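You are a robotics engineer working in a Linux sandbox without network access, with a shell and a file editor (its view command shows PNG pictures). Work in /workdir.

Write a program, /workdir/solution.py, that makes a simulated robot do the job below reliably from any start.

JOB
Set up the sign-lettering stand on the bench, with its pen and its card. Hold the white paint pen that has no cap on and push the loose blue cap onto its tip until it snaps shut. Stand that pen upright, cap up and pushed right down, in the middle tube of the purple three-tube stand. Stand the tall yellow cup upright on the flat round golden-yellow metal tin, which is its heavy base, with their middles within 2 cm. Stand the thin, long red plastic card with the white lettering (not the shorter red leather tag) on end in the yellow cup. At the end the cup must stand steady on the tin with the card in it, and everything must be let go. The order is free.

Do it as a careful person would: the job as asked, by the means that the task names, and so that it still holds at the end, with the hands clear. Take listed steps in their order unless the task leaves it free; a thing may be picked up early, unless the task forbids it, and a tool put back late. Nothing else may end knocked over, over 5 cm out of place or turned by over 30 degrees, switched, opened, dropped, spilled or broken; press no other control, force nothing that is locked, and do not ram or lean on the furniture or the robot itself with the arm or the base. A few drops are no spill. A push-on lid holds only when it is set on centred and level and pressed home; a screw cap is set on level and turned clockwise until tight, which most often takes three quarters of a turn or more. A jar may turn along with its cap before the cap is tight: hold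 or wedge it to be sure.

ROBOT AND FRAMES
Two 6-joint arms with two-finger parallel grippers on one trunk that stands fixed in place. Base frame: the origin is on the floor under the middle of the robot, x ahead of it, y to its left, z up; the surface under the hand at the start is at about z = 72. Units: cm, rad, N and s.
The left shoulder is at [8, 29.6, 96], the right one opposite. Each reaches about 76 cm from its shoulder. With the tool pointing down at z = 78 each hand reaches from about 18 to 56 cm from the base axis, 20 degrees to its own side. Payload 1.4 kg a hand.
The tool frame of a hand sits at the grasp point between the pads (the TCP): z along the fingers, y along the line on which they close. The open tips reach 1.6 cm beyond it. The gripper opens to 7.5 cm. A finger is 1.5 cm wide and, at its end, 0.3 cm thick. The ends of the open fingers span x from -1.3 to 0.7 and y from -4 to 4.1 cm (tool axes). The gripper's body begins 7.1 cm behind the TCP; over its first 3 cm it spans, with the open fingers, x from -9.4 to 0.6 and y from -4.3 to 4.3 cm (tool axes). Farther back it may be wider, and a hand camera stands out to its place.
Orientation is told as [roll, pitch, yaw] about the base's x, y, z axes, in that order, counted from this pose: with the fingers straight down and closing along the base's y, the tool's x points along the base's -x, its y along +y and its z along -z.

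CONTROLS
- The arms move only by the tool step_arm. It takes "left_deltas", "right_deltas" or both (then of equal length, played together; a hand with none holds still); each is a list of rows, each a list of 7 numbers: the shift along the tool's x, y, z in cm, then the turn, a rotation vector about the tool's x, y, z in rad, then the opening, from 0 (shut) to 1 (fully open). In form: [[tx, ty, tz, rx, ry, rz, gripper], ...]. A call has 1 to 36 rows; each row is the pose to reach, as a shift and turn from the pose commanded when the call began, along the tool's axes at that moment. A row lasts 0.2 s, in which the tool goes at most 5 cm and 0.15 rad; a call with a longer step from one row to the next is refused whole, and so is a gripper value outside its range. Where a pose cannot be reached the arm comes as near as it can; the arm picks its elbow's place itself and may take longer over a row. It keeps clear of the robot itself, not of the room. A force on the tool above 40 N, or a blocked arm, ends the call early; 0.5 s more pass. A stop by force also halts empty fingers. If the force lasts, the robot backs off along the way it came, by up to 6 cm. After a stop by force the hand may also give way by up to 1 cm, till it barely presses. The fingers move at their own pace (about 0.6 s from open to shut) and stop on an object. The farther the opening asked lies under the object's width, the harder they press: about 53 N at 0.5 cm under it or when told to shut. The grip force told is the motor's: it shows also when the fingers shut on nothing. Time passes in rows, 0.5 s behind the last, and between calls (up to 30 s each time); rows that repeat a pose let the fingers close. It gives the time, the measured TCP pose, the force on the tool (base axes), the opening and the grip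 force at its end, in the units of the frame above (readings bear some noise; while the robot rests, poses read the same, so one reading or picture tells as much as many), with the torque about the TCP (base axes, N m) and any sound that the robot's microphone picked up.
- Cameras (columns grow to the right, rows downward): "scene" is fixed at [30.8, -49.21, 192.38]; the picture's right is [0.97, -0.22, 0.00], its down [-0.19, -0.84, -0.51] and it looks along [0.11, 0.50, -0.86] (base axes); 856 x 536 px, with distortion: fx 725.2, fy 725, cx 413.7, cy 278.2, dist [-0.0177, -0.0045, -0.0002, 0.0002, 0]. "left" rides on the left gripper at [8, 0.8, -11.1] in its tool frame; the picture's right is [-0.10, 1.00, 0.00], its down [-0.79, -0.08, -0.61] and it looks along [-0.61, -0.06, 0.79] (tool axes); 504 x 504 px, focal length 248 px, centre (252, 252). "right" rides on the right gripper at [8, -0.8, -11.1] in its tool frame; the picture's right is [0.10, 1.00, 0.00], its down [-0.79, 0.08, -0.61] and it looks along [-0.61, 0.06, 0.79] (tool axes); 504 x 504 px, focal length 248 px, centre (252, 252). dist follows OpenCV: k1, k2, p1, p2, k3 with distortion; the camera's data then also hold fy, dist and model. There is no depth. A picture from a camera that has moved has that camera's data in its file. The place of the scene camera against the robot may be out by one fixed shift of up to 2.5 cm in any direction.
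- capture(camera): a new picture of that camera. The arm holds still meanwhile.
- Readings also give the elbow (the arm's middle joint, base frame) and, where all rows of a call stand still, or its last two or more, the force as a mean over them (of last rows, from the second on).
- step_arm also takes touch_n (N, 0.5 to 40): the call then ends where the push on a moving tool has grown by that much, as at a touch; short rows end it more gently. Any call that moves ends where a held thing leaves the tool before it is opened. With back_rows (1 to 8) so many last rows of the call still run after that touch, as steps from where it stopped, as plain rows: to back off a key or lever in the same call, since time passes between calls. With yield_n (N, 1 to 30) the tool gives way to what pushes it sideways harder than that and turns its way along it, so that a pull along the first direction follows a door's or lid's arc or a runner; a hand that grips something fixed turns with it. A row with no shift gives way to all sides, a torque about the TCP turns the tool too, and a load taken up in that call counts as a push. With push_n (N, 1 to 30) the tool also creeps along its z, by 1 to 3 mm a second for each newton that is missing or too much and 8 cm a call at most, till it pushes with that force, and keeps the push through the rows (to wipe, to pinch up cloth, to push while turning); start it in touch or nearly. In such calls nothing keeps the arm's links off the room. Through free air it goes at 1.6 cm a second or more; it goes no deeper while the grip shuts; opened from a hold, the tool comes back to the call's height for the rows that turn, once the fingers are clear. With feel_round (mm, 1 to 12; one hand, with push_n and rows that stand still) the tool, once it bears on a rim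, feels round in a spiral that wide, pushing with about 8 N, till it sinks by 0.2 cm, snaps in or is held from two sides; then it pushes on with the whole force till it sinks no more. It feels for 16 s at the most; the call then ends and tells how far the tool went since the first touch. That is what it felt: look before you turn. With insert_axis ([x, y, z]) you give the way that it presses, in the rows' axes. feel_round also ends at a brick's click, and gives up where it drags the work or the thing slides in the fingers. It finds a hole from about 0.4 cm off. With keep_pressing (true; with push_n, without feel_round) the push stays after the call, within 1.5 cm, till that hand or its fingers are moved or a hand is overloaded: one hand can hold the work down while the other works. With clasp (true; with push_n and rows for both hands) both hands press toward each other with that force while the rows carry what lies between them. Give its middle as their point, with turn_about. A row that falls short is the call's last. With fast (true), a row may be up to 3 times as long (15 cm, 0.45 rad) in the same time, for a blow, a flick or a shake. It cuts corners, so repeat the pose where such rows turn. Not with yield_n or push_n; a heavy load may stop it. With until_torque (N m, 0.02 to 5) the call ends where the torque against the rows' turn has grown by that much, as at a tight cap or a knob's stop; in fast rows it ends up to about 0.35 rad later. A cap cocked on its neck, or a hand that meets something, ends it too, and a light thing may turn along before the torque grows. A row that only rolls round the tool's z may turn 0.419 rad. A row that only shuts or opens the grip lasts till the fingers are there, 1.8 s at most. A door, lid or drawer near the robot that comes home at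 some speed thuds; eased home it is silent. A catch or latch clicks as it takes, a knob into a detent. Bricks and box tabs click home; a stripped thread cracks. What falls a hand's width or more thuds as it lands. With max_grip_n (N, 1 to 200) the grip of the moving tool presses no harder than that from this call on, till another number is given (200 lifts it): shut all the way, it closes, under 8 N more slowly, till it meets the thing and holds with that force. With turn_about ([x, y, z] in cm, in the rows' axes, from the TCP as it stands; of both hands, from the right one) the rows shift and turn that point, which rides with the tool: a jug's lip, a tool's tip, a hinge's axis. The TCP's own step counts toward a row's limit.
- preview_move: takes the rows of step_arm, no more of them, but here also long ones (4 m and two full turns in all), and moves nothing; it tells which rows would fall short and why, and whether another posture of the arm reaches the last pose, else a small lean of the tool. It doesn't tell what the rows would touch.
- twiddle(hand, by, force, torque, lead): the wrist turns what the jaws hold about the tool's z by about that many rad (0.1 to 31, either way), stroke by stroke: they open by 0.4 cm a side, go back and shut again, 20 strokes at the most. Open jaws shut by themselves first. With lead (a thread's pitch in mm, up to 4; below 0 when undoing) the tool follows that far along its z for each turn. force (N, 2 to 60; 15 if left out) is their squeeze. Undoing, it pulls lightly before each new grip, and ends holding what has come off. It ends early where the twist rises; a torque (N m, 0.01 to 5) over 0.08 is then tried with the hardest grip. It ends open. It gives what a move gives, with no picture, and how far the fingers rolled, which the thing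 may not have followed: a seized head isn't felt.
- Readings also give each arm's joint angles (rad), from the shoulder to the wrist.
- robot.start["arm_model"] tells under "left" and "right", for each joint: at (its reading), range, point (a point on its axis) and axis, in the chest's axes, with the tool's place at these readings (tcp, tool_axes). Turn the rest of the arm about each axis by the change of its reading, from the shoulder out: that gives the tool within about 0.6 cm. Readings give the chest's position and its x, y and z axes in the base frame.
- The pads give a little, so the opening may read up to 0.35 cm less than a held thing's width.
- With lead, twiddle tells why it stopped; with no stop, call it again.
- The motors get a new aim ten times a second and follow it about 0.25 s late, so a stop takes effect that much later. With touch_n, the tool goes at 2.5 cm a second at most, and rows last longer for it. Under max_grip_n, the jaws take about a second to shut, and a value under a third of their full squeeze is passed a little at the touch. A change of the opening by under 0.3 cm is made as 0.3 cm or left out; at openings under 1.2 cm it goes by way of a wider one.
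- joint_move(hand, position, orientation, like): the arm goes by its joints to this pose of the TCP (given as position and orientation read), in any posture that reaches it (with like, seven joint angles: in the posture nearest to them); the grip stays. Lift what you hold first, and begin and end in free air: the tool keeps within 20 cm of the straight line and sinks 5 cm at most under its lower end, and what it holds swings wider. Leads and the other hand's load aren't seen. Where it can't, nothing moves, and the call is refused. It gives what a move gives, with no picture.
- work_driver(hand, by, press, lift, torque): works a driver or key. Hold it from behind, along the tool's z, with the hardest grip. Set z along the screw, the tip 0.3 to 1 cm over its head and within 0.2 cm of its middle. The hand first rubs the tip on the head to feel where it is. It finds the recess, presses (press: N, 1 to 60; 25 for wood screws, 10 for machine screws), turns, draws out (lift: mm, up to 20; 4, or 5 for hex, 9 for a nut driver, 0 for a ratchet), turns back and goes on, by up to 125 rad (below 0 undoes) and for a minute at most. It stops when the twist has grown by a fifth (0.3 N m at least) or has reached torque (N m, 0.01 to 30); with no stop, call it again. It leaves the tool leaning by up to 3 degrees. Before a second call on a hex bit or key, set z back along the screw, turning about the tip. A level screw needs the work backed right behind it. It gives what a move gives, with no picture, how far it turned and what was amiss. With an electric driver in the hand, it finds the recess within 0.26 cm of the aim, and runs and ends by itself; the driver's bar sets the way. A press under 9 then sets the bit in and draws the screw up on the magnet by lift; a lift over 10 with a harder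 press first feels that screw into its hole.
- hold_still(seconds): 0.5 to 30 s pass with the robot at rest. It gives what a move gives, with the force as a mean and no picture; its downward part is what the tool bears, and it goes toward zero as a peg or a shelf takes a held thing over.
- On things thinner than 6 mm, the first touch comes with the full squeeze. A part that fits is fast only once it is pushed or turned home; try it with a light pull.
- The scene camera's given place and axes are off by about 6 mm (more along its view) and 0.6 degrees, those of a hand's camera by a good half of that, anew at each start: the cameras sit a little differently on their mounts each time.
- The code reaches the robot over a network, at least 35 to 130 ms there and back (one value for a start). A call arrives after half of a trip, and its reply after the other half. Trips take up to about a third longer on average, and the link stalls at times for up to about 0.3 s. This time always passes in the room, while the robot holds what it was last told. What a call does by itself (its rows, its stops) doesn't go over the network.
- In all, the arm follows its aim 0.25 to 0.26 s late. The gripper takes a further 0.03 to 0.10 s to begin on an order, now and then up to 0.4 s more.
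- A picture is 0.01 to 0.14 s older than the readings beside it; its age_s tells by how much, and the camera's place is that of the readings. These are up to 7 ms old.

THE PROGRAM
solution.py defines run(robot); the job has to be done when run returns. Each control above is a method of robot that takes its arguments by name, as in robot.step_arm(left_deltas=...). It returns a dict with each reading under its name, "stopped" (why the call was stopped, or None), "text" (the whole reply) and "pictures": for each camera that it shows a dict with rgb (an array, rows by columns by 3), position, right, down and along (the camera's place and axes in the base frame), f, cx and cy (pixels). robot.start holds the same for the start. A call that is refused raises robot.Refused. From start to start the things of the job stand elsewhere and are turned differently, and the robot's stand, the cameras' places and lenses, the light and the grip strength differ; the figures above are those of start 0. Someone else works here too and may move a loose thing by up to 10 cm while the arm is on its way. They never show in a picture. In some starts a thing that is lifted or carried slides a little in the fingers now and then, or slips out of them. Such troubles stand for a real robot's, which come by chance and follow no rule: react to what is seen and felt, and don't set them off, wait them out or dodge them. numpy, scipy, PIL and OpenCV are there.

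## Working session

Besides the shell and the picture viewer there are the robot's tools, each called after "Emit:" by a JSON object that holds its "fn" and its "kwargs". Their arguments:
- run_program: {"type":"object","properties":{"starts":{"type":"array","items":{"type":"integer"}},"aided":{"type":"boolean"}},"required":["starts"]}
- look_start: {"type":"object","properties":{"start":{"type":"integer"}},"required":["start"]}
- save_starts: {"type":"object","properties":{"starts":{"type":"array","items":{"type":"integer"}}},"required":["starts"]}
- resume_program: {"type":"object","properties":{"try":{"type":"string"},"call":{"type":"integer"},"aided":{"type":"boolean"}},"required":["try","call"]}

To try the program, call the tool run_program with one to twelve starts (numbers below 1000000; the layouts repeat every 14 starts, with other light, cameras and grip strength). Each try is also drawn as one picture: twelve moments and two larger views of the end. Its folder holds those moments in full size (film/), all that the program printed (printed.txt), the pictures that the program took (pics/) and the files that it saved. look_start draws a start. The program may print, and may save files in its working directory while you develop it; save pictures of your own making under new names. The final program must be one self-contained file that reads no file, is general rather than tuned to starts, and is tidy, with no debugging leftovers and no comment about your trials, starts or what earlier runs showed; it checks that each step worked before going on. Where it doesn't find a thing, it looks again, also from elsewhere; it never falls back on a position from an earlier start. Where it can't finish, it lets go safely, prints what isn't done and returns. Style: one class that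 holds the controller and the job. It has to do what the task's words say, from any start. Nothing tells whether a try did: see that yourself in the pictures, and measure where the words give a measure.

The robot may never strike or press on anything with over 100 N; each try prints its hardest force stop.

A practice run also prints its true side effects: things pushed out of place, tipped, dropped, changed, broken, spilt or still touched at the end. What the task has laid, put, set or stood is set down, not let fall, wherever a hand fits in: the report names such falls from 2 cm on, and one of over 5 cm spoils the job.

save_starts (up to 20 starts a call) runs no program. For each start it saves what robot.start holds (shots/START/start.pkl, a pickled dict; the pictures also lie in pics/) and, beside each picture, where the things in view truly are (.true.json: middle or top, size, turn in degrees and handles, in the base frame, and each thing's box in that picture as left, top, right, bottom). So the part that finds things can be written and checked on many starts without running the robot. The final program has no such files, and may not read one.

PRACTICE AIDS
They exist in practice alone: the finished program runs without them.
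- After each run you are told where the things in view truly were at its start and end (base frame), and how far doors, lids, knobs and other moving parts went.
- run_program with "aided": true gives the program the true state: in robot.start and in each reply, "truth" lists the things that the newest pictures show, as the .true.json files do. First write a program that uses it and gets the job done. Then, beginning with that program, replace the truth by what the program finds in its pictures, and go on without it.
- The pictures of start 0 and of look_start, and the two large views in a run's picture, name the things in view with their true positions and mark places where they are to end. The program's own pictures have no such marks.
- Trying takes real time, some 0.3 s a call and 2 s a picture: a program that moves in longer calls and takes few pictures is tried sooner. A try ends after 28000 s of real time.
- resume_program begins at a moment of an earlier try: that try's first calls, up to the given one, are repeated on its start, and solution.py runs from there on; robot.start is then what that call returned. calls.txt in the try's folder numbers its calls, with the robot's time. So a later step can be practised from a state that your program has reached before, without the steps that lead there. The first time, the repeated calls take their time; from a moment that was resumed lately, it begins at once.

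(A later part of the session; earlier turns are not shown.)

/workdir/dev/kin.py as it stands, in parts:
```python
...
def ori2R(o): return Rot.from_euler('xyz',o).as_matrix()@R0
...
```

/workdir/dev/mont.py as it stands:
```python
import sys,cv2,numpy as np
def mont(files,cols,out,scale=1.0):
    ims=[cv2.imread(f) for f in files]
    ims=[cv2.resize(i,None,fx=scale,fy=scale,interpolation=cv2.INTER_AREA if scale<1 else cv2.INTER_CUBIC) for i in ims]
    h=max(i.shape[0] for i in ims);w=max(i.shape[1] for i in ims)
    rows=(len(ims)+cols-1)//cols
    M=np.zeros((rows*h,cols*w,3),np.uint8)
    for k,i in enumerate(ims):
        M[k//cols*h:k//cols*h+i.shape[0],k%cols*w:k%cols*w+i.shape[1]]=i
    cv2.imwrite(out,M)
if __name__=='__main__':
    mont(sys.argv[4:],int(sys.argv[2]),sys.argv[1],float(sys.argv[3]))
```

Emit:
{"fn": "run_program", "kwargs": {"starts": [0,9,5], "aided": true}}

```text
start 0: the program ran to its end; ended at 55 s after 57 calls; force stops 0; side effects: none; picture: runs/003_start0/film.png
truly, at the start (base frame, cm): paint pen middle [50.1, -4.9, 72.8], turned 91.0 degrees; paint pen stand middle well top [54.0, 15.0, 72.8], turned 0.0 degrees; pen cup middle [52.8, 40.6, 76.5], turned -63.0 degrees; wax tin middle [48.9, 4.0, 73.0], turned 24.0 degrees; colour swatch middle [48.7, 32.1, 72.2], turned -156.0 degrees; paint pen cap middle [48.0, -23.0, 74.0], turned 0.0 degrees; paint pen stand middle [54.0, 15.0, 74.4], turned 0.0 degrees; badge front middle [61.2, -43.5, 72.3], turned -88.0 degrees; badge back middle [61.2, -35.0, 72.3], turned -88.0 degrees; printed vase middle [65.1, 32.1, 76.5], turned 20.0 degrees; paint pot cap middle [67.5, 17.5, 77.2], turned -92.0 degrees; printed mount middle [61.0, 6.5, 72.9],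 turned -88.0 degrees; ball bearing middle [60.5, -23.5, 72.3], turned -92.0 degrees; leather key tag middle [63.0, -53.0, 72.2], turned -88.0 degrees; paint pot middle [67.5, 17.5, 74.7], turned -92.0 degrees
truly, at the end (base frame, cm): paint pen middle [56.6, -7.1, 72.8], turned 78.0 degrees; paint pen stand middle well top [54.0, 15.0, 72.8], turned 0.0 degrees; pen cup middle [52.8, 40.6, 76.5], turned -63.0 degrees; wax tin middle [48.9, 4.0, 73.0], turned 24.0 degrees; colour swatch middle [48.7, 32.1, 72.2], turned -156.0 degrees; paint pen stand middle [54.0, 15.0, 74.4], turned 0.0 degrees; paint pen cap middle [48.0, -23.0, 74.0], turned 0.0 degrees; printed mount middle [61.0, 6.5, 72.9], turned -88.0 degrees; brass insert middle [60.5, -0.5, 72.6], turned -92.0 degrees; idler wheel middle [61.2, -15.0, 72.9], turned -88.0 degrees; paint pot cap middle [67.5, 17.5, 77.2], turned -92.0 degrees; brass insert middle [64.0, -2.5, 72.6], turned -88.0 degrees; printed mount middle [67.0, 7.0, 72.9], turned -95.0 degrees; ball bearing middle [60.5, -23.5, 72.3], turned -92.0 degrees; paint pot middle [67.5, 17.5, 74.7], turned -92.0 degrees; brass insert middle [67.5, -1.0, 72.6], turned -95.0 degrees
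truly, parts that move: insert press power switch turns from 0 (shut) to 24 (open) degrees: -0 at the start, -0 to -0 on the way, -0 at the end; bench scale tare button slides from 0 (shut) to 3 (open) mm: -0 at the start, -0 to -0 on the way, -0 at the end; bench scale power switch turns from 0 (shut) to 24 (open) degrees: -0 at the start, -0 to -0 on the way, -0 at the end
right [ 38. -20.  92.] (array([-0.35, -0.09,  0.1 ]), array([0.11, 0.6 , 0.02])) None
right [ 49. -23.  82.] (array([-0.36, -0.02,  0.26]), array([-0.39,  0.2 , -0.18])) None
right [ 49. -23.  78.] (array([ 0.01, -0.17, -0.38]), array([ 0.35,  0.72, -0.2 ])) None
right [ 49. -23.  82.] (array([-0.15,  0.08,  0.17]), array([-0.17, -0.19, -0.18])) None
right [50.1 -7.9 81.8] (array([ 0.13, -0.33,  0.34]), array([ 0.22, -0.43, -0.69])) None
right [50.1 -2.9 76.8] (array([ 0.08, -0.22,  0.49]), array([ 0.01, -0.17, -0.55])) None
right [50.1 -4.9 80.8] (array([-0.2 ,  0.03, -0.89]), array([-0.27,  0.69,  0.53])) None
right [49.1 -4.9 76.8] (array([-0.02, -0.32, -0.56]), array([-0.26,  0.94,  0.11])) None
right [48.9  4.  85. ] (array([ 0.01, -0.34, -0.44]), array([-0.13,  0.03, -0.55])) None
right [ 38. -10.  92.] (array([ 0.22,  0.21, -0.23]), array([-0.11, -0.31,  0.5 ])) None
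right [ 34. -35.  94.] (array([-0.08,  0.1 , -0.29]), array([-0.28,  0.52, -0.51])) None
left [40. 25. 95.] (array([-0.39, -0.33,  0.14]), array([-0.23,  0.32,  0.08])) None
left [44. 15. 92.] (array([0.11, 0.03, 0.59]), array([-0.4 , -0.51,  0.42])) None
left [54.  15.  88.4] (array([-0.43, -0.1 ,  0.23]), array([0.26, 0.02, 0.34])) None
left [54.  15.  83.4] (array([ 0.2 , -0.32,  0.78]), array([-0.17, -0.75,  0.08])) None
left [54.  15.  84.4] (array([0.16, 0.12, 0.56]), array([-0.18, -0.51,  0.23])) None
left [48.9  4.  83. ] (array([-0.02,  0.11, -0.5 ]), array([ 0.19,  0.72, -0.14])) None
left [48.7 32.1 86.2] (array([ 0.05, -0.2 ,  0.36]), array([-0.28, -0.66, -0.05])) None
left [46.7 32.1 78.2] (array([0.25, 0.17, 0.57]), array([ 0.11, -0.86,  0.48])) None
left [46.7 32.1 88.2] (array([-0.05, -0.17, -0.58]), array([-0.28,  0.72, -0.56])) None
left [52.8 40.6 88.5] (array([-0.16, -0.04,  0.23]), array([ 0.25,  0.06, -0.2 ])) None
left [50.8 40.6 84.5] (array([ 0.13, -0.06, -0.3 ]), array([-0.01,  0.59, -0.13])) None
left [38. 25. 96.] (array([-0.2 ,  0.12, -0.54]), array([ 0.  ,  0.89, -0.23])) None
left [42.  8. 92.] (array([0.05, 0.24, 0.12]), array([ 0.08, -0.2 ,  0.42])) None

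start 9: the program ran to its end; ended at 56 s after 57 calls; force stops 0; side effects: none; picture: runs/003_start9/film.png
truly, at the start (base frame, cm): paint pen middle [50.1, -9.9, 72.8], turned 91.0 degrees; paint pen stand middle well top [54.0, 10.0, 72.8], turned 0.0 degrees; pen cup middle [50.2, 34.4, 76.5], turned 178.0 degrees; wax tin middle [50.4, -1.4, 73.0], turned -95.0 degrees; colour swatch middle [41.6, 33.0, 72.2], turned 156.0 degrees; pen tub top [50.2, 34.4, 72.4], turned 178.0 degrees; wheeled stand middle [10.5, 299.0, 33.7], turned 0.0 degrees; paint pen cap middle [48.0, -28.0, 74.0], turned 0.0 degrees; paint pen stand middle [54.0, 10.0, 74.4], turned 0.0 degrees; badge back middle [61.2, -40.0, 72.3], turned -88.0 degrees; badge front middle [61.2, -48.5, 72.3], turned -88.0 degrees; ball bearing middle [60.5, -28.5, 72.3], turned -92.0 degrees; printed vase middle [65.1, 27.1, 76.5], turned 20.0 degrees; game turret middle [54.0, 50.0, 74.8], turned -95.0 degrees; game turret middle [48.0, 56.0, 74.8], turned -88.0 degrees; printed vase middle [65.2, 38.0, 76.5], turned 0.0 degrees
truly, at the end (base frame, cm): paint pen middle [50.1, -9.9, 72.8], turned 91.0 degrees; paint pen stand middle well top [54.0, 10.0, 72.8], turned 0.0 degrees; pen cup middle [50.2, 34.4, 76.5], turned 178.0 degrees; wax tin middle [50.4, -1.4, 73.0], turned -95.0 degrees; colour swatch middle [41.6, 33.0, 72.2], turned 156.0 degrees; pen tub top [50.2, 34.4, 72.4], turned 178.0 degrees; wheeled stand middle [10.5, 299.0, 33.7], turned 0.0 degrees; paint pen stand middle [54.0, 10.0, 74.4], turned 0.0 degrees; printed mount middle [61.0, 1.5, 72.9], turned -88.0 degrees; paint pen cap middle [48.0, -28.0, 74.0], turned 0.0 degrees; brass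 insert middle [60.5, -5.5, 72.6], turned -92.0 degrees; paint pot middle [67.5, 12.5, 74.7], turned -92.0 degrees; brass insert middle [64.0, -7.5, 72.6], turned -88.0 degrees; idler wheel middle [61.2, -20.0, 72.9], turned -88.0 degrees; printed mount middle [67.0, 2.0, 72.9], turned -95.0 degrees; paint pot cap middle [72.5, 9.5, 77.2], turned -88.0 degrees
truly, parts that move: insert press power switch turns from 0 (shut) to 24 (open) degrees: -0 at the start, -0 to -0 on the way, -0 at the end; bench scale tare button slides from 0 (shut) to 3 (open) mm: -0 at the start, -0 to -0 on the way, -0 at the end; bench scale power switch turns from 0 (shut) to 24 (open) degrees: -0 at the start, -0 to -0 on the way, -0 at the end
right [ 38. -20.  92.] (array([-0.18, -0.06, -0.17]), array([0.39, 0.32, 0.47])) None
right [ 49. -28.  82.] (array([-0.32,  0.24,  0.38]), array([-0.23,  0.09,  0.07])) None
right [ 49. -28.  78.] (array([-0.05,  0.15, -0.27]), array([ 0.15,  0.49, -0.03])) None
right [ 49. -28.  82.] (array([-0.2 , -0.01,  0.27]), array([ 0.04, -0.43, -0.15])) None
right [ 50.1 -12.9  81.8] (array([ 0.19, -0.07,  0.35]), array([-0.04, -0.27, -0.6 ])) None
right [50.1 -7.9 76.8] (array([ 0.18, -0.42,  0.22]), array([-0.22, -0.11, -0.65])) None
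right [50.1 -9.9 80.8] (array([-0.19,  0.16, -0.62]), array([-0.16,  0.4 ,  0.69])) None
right [49.1 -9.9 76.8] (array([-0.21, -0.1 , -0.52]), array([-0.11,  0.82,  0.12])) None
right [50.4 -1.4 85. ] (array([-0.19, -0.26, -0.44]), array([-0.45,  0.58, -0.38])) None
right [ 38. -10.  92.] (array([-0.17,  0.15, -0.51]), array([ 0.  , -0.03,  0.4 ])) None
right [ 34. -35.  94.] (array([-0.48,  0.08, -0.34]), array([-0.17,  0.17, -0.11])) None
left [40. 25. 95.] (array([ 0.01, -0.45,  0.26]), array([-0.4 , -0.31, -0.19])) None
left [44. 15. 92.] (array([0.06, 0.15, 0.61]), array([-0.11, -0.61,  0.63])) None
left [54.  10.  88.4] (array([0.09, 0.11, 0.55]), array([-0.27, -0.34, -0.04])) None
left [54.  10.  83.4] (array([ 0.32, -0.12,  0.95]), array([-0.04, -0.86,  0.05])) None
left [54.  10.  84.4] (array([0.09, 0.16, 0.13]), array([ 0.04, -0.1 ,  0.24])) None
left [50.4 -1.4 83. ] (array([-0.27,  0.19, -0.49]), array([ 0.45,  0.77, -0.08])) None
left [41.6 33.  86.2] (array([-0.1 , -0.08, -0.64]), array([ 0.11,  0.49, -0.1 ])) None
left [39.6 33.  78.2] (array([0.3 , 0.14, 0.4 ]), array([ 0.17, -0.7 ,  0.48])) None
left [39.6 33.  88.2] (array([-0.11, -0.08, -0.53]), array([-0.39,  0.72, -0.75])) None
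left [50.2 34.4 88.5] (array([-0.07, -0.28,  0.29]), array([-0.05, -0.34, -0.82])) None
left [48.2 34.4 84.5] (array([ 0.05,  0.11, -0.45]), array([-0.29,  0.36,  0.13])) None
left [38. 25. 96.] (array([-0.28,  0.34,  0.04]), array([ 0.4 ,  0.03, -0.1 ])) None
left [42.  8. 92.] (array([0.13, 0.09, 0.21]), array([ 0.19, -0.49,  0.47])) None

start 5: the program ran to its end; ended at 56 s after 57 calls; force stops 0; side effects: none; picture: runs/003_start5/film.png
truly, at the start (base frame, cm): paint pen middle [50.1, -9.9, 72.8], turned 91.0 degrees; paint pen stand middle well top [54.0, 10.0, 72.8], turned 0.0 degrees; pen cup middle [53.1, 32.0, 76.5], turned -138.0 degrees; wax tin middle [49.8, -1.3, 73.0], turned 98.0 degrees; colour swatch middle [37.4, 13.6, 72.2], turned -18.0 degrees; pen tub top [53.1, 32.0, 72.4], turned -138.0 degrees; paint pen cap middle [48.0, -28.0, 74.0], turned 0.0 degrees; paint pen stand middle [54.0, 10.0, 74.4], turned 0.0 degrees; badge back middle [61.2, -40.0, 72.3], turned -88.0 degrees; badge front middle [61.2, -48.5, 72.3], turned -88.0 degrees; ball bearing middle [60.5, -28.5, 72.3], turned -92.0 degrees
truly, at the end (base frame, cm): paint pen middle [50.1, -9.9, 72.8], turned 91.0 degrees; paint pen stand middle well top [54.0, 10.0, 72.8], turned 0.0 degrees; pen cup middle [53.1, 32.0, 76.5], turned -138.0 degrees; wax tin middle [49.8, -1.3, 73.0], turned 98.0 degrees; colour swatch middle [37.4, 13.6, 72.2], turned -18.0 degrees; pen tub top [53.1, 32.0, 72.4], turned -138.0 degrees; paint pen stand middle [54.0, 10.0, 74.4], turned 0.0 degrees; paint pen cap middle [48.0, -28.0, 74.0], turned 0.0 degrees; brass insert middle [60.5, -5.5, 72.6], turned -92.0 degrees; printed mount middle [61.0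, 1.5, 72.9], turned -88.0 degrees; idler wheel middle [61.2, -20.0, 72.9], turned -88.0 degrees; brass insert middle [64.0, -7.5, 72.6], turned -88.0 degrees; paint pot cap middle [67.5, 12.5, 77.2], turned -92.0 degrees; paint pot middle [67.5, 12.5, 74.7], turned -92.0 degrees; printed mount middle [67.0, 2.0, 72.9], turned -95.0 degrees; brass insert middle [67.5, -6.0, 72.6], turned -95.0 degrees
truly, parts that move: insert press power switch turns from 0 (shut) to 24 (open) degrees: -0 at the start, -0 to -0 on the way, -0 at the end; bench scale tare button slides from 0 (shut) to 3 (open) mm: -0 at the start, -0 to -0 on the way, -0 at the end; bench scale power switch turns from 0 (shut) to 24 (open) degrees: -0 at the start, -0 to -0 on the way, -0 at the end
right [ 38. -20.  92.] (array([-0.17, -0.05,  0.23]), array([ 0.28,  0.03, -0.06])) None
right [ 49. -28.  82.] (array([-0.08,  0.05,  0.38]), array([-0.11, -0.31, -0.25])) None
right [ 49. -28.  78.] (array([-0.08,  0.06, -0.49]), array([0.25, 0.61, 0.03])) None
right [ 49. -28.  82.] (array([-0.03,  0.01,  0.29]), array([-0.05, -0.34, -0.22])) None
right [ 50.1 -12.9  81.8] (array([ 0.29, -0.21,  0.41]), array([ 0.15, -0.53, -0.32])) None
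right [50.1 -7.9 76.8] (array([ 0.21, -0.28,  0.51]), array([-0.28, -0.5 , -0.75])) None
right [50.1 -9.9 80.8] (array([-0.02,  0.15, -0.68]), array([0.11, 0.41, 0.44])) None
right [49.1 -9.9 76.8] (array([-0.07, -0.22, -0.66]), array([-0.16,  0.76,  0.04])) None
right [49.8 -1.3 85. ] (array([ 0.05, -0.28, -0.47]), array([-0.32,  0.06, -0.64])) None
right [ 38. -10.  92.] (array([ 0.07,  0.31, -0.38]), array([0.11, 0.09, 0.59])) None
right [ 34. -35.  94.] (array([-0.19,  0.09, -0.35]), array([-0.17,  0.29, -0.11])) None
left [40. 25. 95.] (array([ 0.03, -0.05,  0.36]), array([-0.22, -0.31,  0.36])) None
left [44. 15. 92.] (array([0.11, 0.01, 0.32]), array([-0.12, -0.18,  0.38])) None
left [54.  10.  88.4] (array([-0.27,  0.24,  0.18]), array([-0.18,  0.18, -0.16])) None
left [54.  10.  83.4] (array([ 0.12, -0.13,  0.64]), array([-0.13, -0.7 ,  0.19])) None
left [54.  10.  84.4] (array([-0.02,  0.1 ,  0.33]), array([ 0.08, -0.35,  0.18])) None
left [49.8 -1.3 83. ] (array([-0.09,  0.07, -0.02]), array([-0.11,  0.3 , -0.34])) None
left [37.4 13.6 86.2] (array([ 0.29, -0.15, -0.21]), array([-0.  , -0.2 , -0.29])) None
left [35.4 13.6 78.2] (array([0.27, 0.07, 0.39]), array([-0.14, -0.71,  0.43])) None
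left [35.4 13.6 88.2] (array([-0.31,  0.  , -0.43]), array([ 0.  ,  0.83, -0.57])) None
left [53.1 32.  88.5] (array([-0.26, -0.03,  0.2 ]), array([0.2 , 0.35, 0.2 ])) None
left [51.1 32.  84.5] (array([ 0.18,  0.1 , -0.29]), array([-0.22,  0.49, -0.03])) None
left [38. 25. 96.] (array([-0.12,  0.25, -0.49]), array([0.4 , 0.89, 0.07])) None
left [42.  8. 92.] (array([-0.05,  0.19,  0.02]), array([ 0.42, -0.28,  0.67])) None
```

```bash
cd /workdir; ls runs
```

```text
002_start0
003_start0
003_start5
003_start9
```

```bash
cd /workdir; ls runs/003_start0/pics/*.png | wc -l; f=($(ls runs/003_start0/pics/*.png | tail -n +4)); python3 dev/mont.py view/a.png 4 0.9 ${f[@]:0:9} ${f[@]:11:3}; python3 dev/mont.py view/b.png 4 0.9 ${f[@]:14:8} ${f[@]:23:4}
```

```text
31
```

View /workdir/view/a.png

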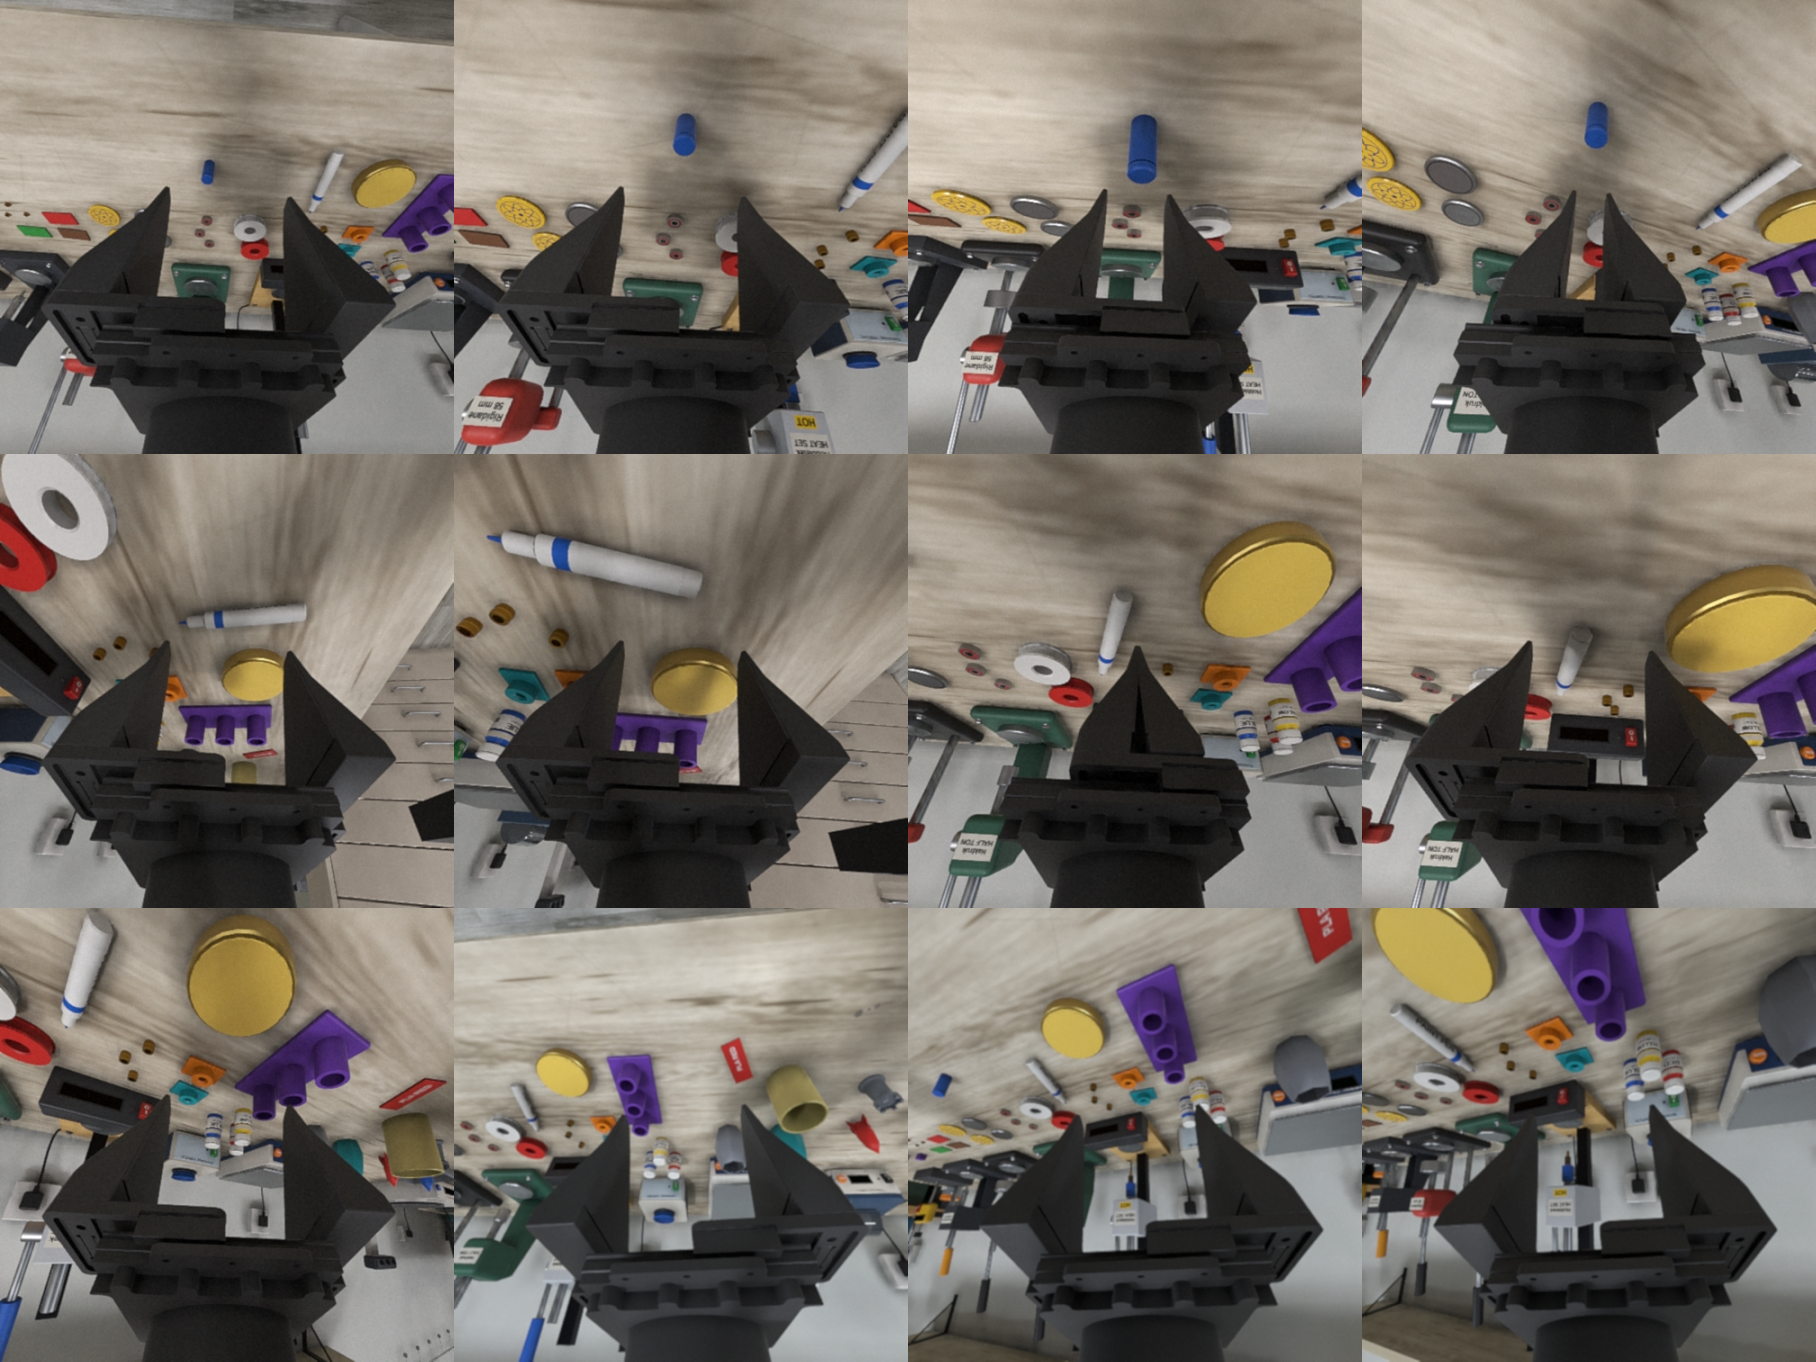

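View /workdir/view/b.png

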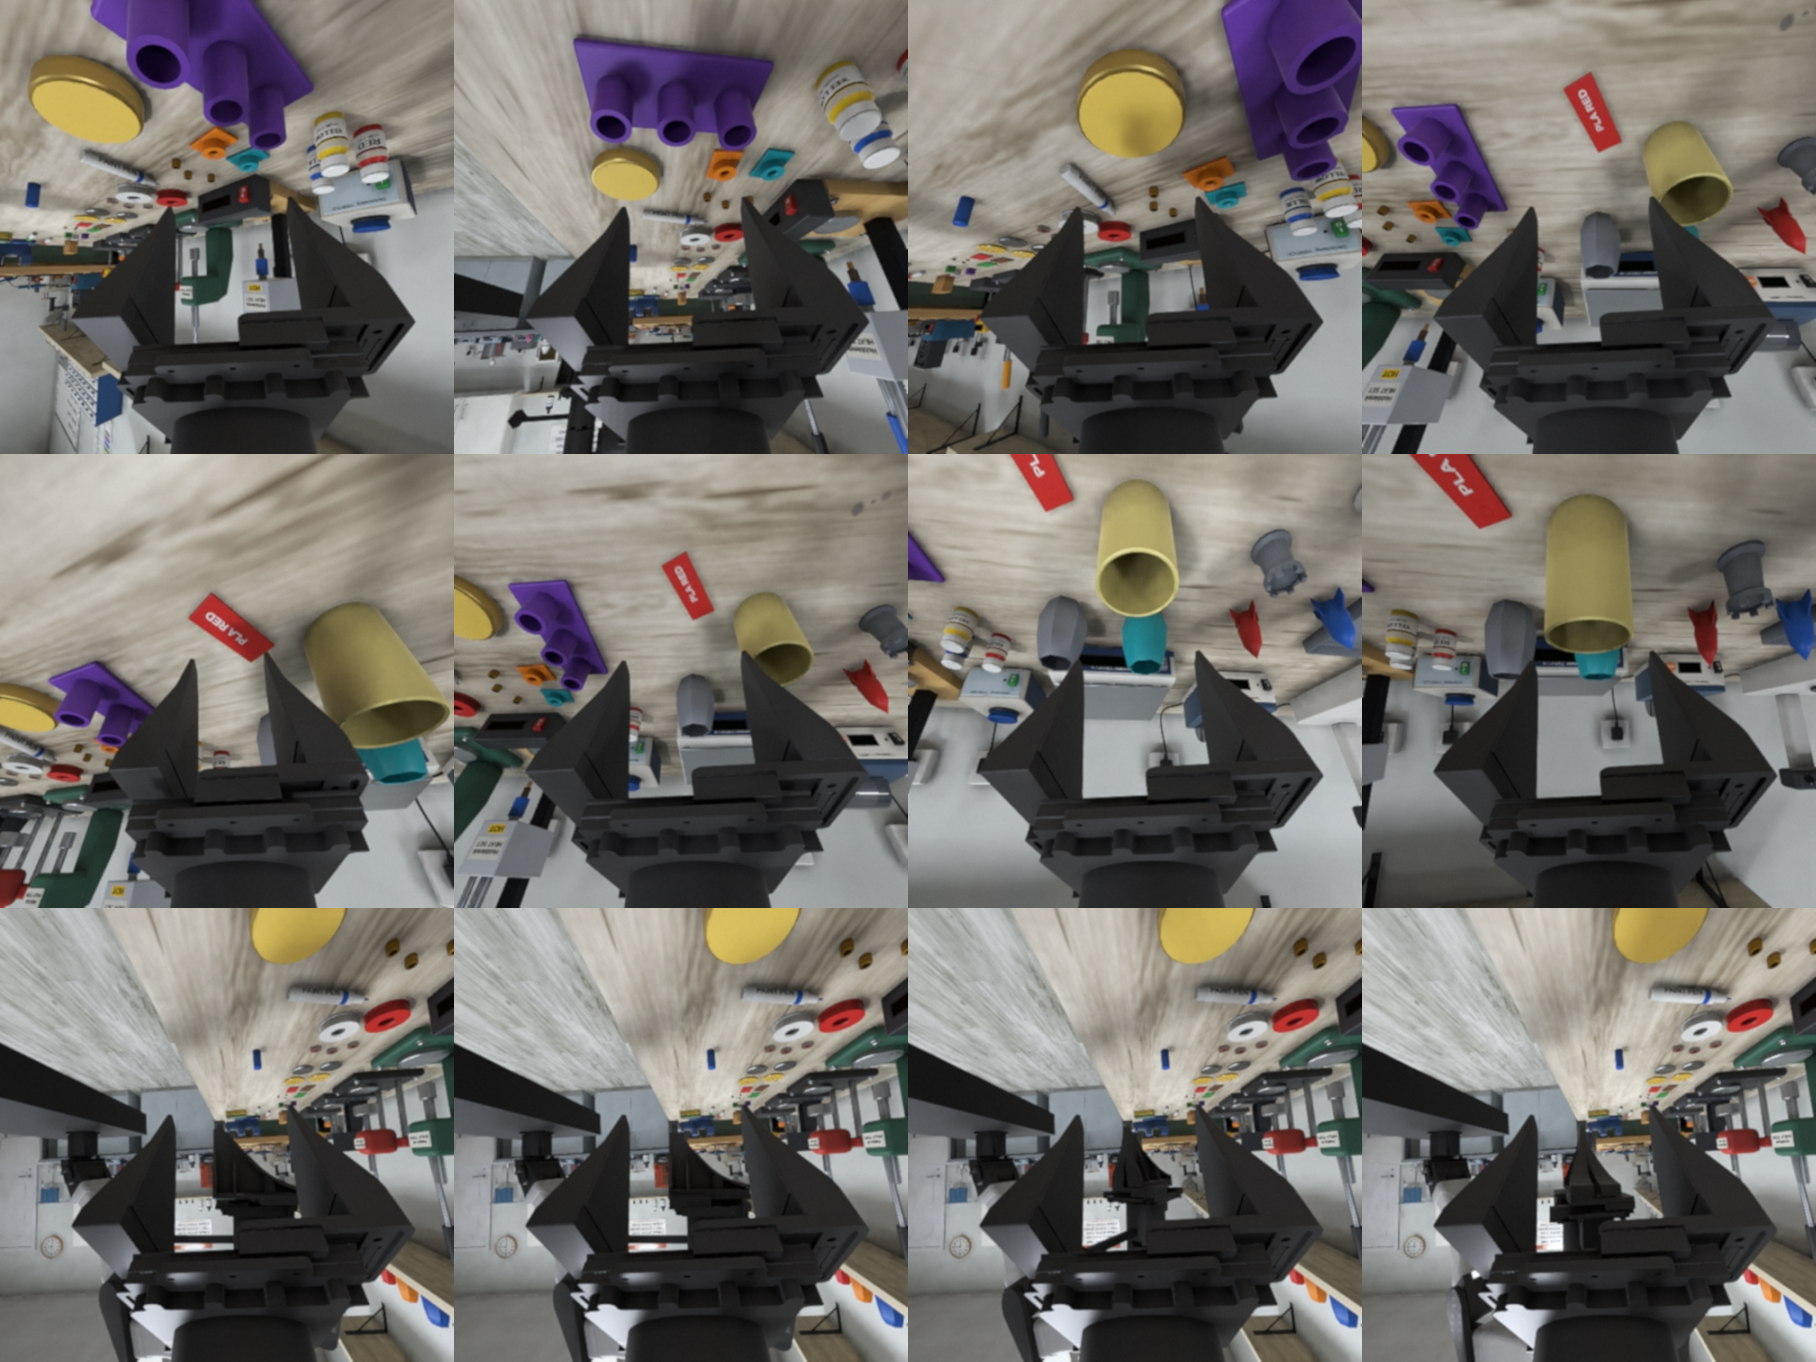

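```bash
cd /workdir; cat > dev/t3.py <<'E'
import cv2,glob,numpy as np
f=sorted(glob.glob('runs/003_start0/pics/*.png'))[3:]
a=cv2.imread(f[5])[60:180,20:300]; b=cv2.imread(f[2])[110:230,200:320]; c=cv2.imread(f[18])[140:260,180:340]
a=cv2.resize(a,None,fx=5,fy=5,interpolation=cv2.INTER_CUBIC)
b=cv2.resize(np.hstack([b,c]),None,fx=5,fy=5,interpolation=cv2.INTER_CUBIC)
cv2.imwrite('view/a.png',np.vstack([a,b]))
E
python3 dev/t3.py; python3 - <<'E'
import sys;sys.path.insert(0,'/workdir/dev')
from kin import *
import pickle
np.set_printoptions(precision=3,suppress=True,linewidth=150)
for s in (0,1,2,3,7):
  st=pickle.load(open(f'/workdir/shots/{s}/start.pkl','rb'))
  for h in('left','right'):
    P=st['pictures'][h]; C=np.array([P['right'],P['down'],P['along']]).T
    R=ori2R(st[h+'_orientation'])
    print(s,h,R.T@(P['position']-st[h+'_position']),(R.T@C).T.ravel())
L=pickle.load(open('/workdir/runs/003_start0/log.pkl','rb'))
for d in L:
    if d['tag']=='cap': print([ (t['centre'],t['yaw']) for t in d['truth'] if t['name']=='paint pen'],end=' ')
E
```

```text
0 left [  8.016   0.861 -11.072] [-0.097  0.995  0.001 -0.786 -0.076 -0.613 -0.611 -0.06   0.79 ]
0 right [  7.968  -0.684 -11.044] [ 0.098  0.995  0.001 -0.786  0.078 -0.613 -0.61   0.06   0.79 ]
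1 left [  8.009   0.789 -11.052] [-0.097  0.995  0.    -0.787 -0.077 -0.612 -0.609 -0.06   0.791]
1 right [  8.014  -0.803 -11.045] [ 0.098  0.995  0.001 -0.786  0.078 -0.613 -0.61   0.06   0.79 ]
2 left [  8.005   0.727 -11.076] [-0.098  0.995 -0.002 -0.787 -0.078 -0.612 -0.609 -0.058  0.791]
2 right [  7.997  -0.823 -11.081] [ 0.096  0.995  0.    -0.787  0.076 -0.613 -0.61   0.059  0.79 ]
3 left [  8.104   0.847 -11.03 ] [-0.097  0.995  0.    -0.787 -0.077 -0.613 -0.61  -0.06   0.79 ]
3 right [  8.002  -0.715 -11.041] [ 0.098  0.995  0.    -0.787  0.078 -0.612 -0.609  0.06   0.791]
7 left [  8.025   0.841 -11.072] [-0.099  0.995 -0.    -0.787 -0.078 -0.612 -0.609 -0.06   0.791]
7 right [  8.     -0.715 -11.055] [ 0.096  0.995  0.001 -0.787  0.077 -0.612 -0.609  0.059  0.791]
[([50.1, -4.9, 72.8], 91.0)] [([50.1, -4.9, 72.8], 91.0)] [([50.1, -4.9, 72.8], 91.0)] [([50.1, -4.9, 72.8], 91.0)] [([50.1, -4.9, 72.8], 91.0)] [([56.2, -7.1, 72.8], -101.0)] [([56.6, -7.1, 72.8], 78.0)] [([56.6, -7.1, 72.8], 78.0)] [([56.6, -7.1, 72.8], 78.0)] [([56.6, -7.1, 72.8], 78.0)] [([56.6, -7.1, 72.8], 78.0)] [([56.6, -7.1, 72.8], 78.0)] [([56.6, -7.1, 72.8], 78.0)] [([56.6, -7.1, 72.8], 78.0)] [([56.6, -7.1, 72.8], 78.0)] [([56.6, -7.1, 72.8], 78.0)] [([56.6, -7.1, 72.8], 78.0)] [([56.6, -7.1, 72.8], 78.0)] [([56.6, -7.1, 72.8], 78.0)] [([56.6, -7.1, 72.8], 78.0)] [([56.6, -7.1, 72.8], 78.0)] [([56.6, -7.1, 72.8], 78.0)] [([56.6, -7.1, 72.8], 78.0)] [([56.6, -7.1, 72.8], 78.0)] [([56.6, -7.1, 72.8], 78.0)] [([56.6, -7.1, 72.8], 78.0)] [([56.6, -7.1, 72.8], 78.0)] [([56.6, -7.1, 72.8], 78.0)] 
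```

View /workdir/view/a.png

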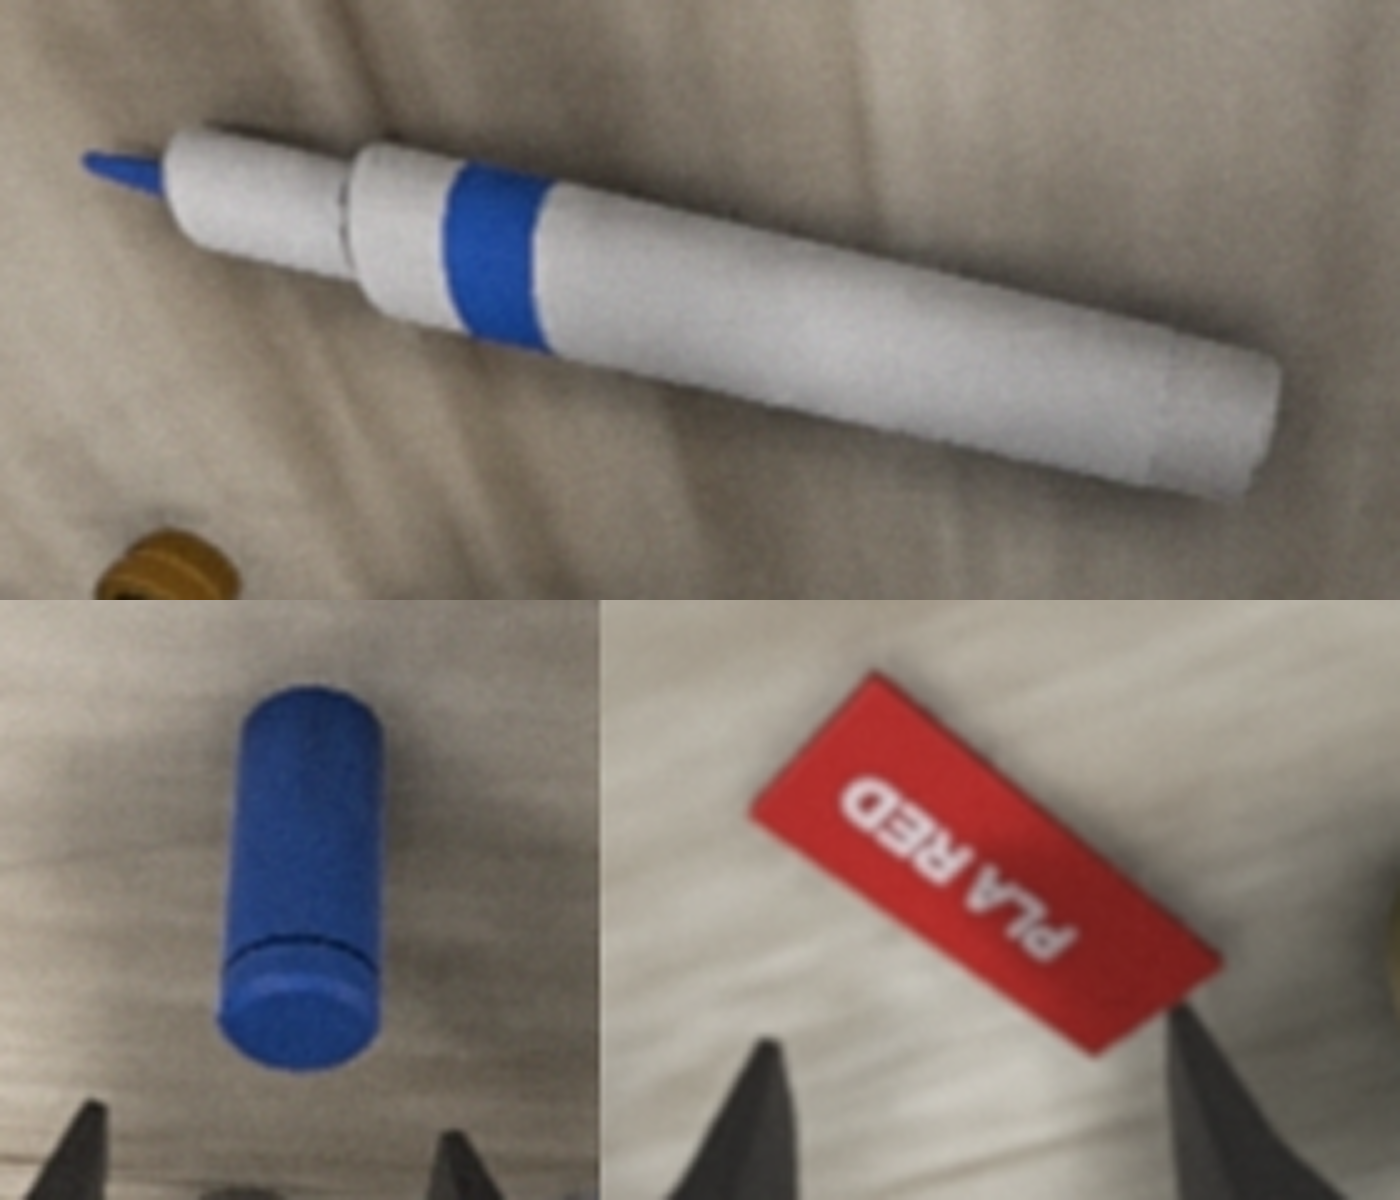

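```bash
cd /workdir; cat > dev/t4.py <<'E'
import cv2,glob,numpy as np
f=sorted(glob.glob('runs/003_start0/pics/*.png'))[3:]
out=[]
for k in (1,6):
    a=cv2.imread(f[k])[190:430,30:460].astype(np.float32)
    a=np.clip((a/255)**0.55*255,0,255).astype(np.uint8)
    a=cv2.resize(a,None,fx=3,fy=3,interpolation=cv2.INTER_CUBIC)
    for x in range(50,460,50): cv2.line(a,((x-30)*3,0),((x-30)*3,12),(0,0,255),1); cv2.putText(a,str(x),((x-30)*3+2,24),0,0.5,(0,0,255))
    for y in range(200,430,25): cv2.line(a,(0,(y-190)*3),(12,(y-190)*3),(0,0,255),1); cv2.putText(a,str(y),(14,(y-190)*3+5),0,0.5,(0,0,255))
    out.append(a)
cv2.imwrite('view/a.png',np.vstack(out))
E
python3 dev/t4.py; python3 - <<'E'
import sys;sys.path.insert(0,'/workdir/dev')
from kin import *
import pickle
np.set_printoptions(precision=4,suppress=True,linewidth=150)
for s in (0,5,9):
  L=pickle.load(open(f'/workdir/runs/003_start{s}/log.pkl','rb'))
  o={'left':[],'right':[]}
  for d in L:
    if d['tag']=='cap':
        h=d['cam'];P=d['pictures'][h]; C=np.array([P['right'],P['down'],P['along']]).T
        R=ori2R(last[h+'_orientation'])
        o[h].append(np.r_[R.T@(P['position']-last[h+'_position']),(R.T@C).T.ravel()])
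    else: last=d
  for h in o: print(s,h,np.mean(o[h],0),np.std(o[h],0)[:4])
print([d['right_width'] for d in L if 'right_width' in d][:12])
E
```

```text
0 left [  8.0575   0.8315 -11.0721  -0.0963   0.9954  -0.0012  -0.7865  -0.0769  -0.6128  -0.61    -0.0581   0.7903] [0.0369 0.0172 0.0274 0.001 ]
0 right [  7.9782  -0.733  -11.0405   0.0993   0.9951   0.0006  -0.7863   0.0788  -0.6128  -0.6098   0.0603   0.7903] [0.0386 0.0535 0.0185 0.0008]
5 left [  8.0665   0.7409 -11.0582  -0.0966   0.9953  -0.0006  -0.7879  -0.0768  -0.6111  -0.6083  -0.0586   0.7916] [0.0382 0.0172 0.0206 0.001 ]
5 right [  8.114   -0.8098 -11.0755   0.0989   0.9951  -0.0013  -0.7875   0.0774  -0.6114  -0.6083   0.0615   0.7913] [0.0296 0.0517 0.016  0.0009]
9 left [  8.0199   0.8006 -11.0472  -0.0984   0.9951   0.0012  -0.7868  -0.0771  -0.6124  -0.6093  -0.0612   0.7905] [0.0303 0.0426 0.0271 0.0007]
9 right [  7.9966  -0.8326 -11.0463   0.0966   0.9954   0.0006  -0.7869   0.0767  -0.6123  -0.6095   0.0586   0.7906] [0.033  0.0237 0.0309 0.0007]
[7.5, 7.5, 7.5, 3.8, 1.9, 7.48, 7.48, 0.0, 7.5, 7.5, 7.5, 7.5]
```

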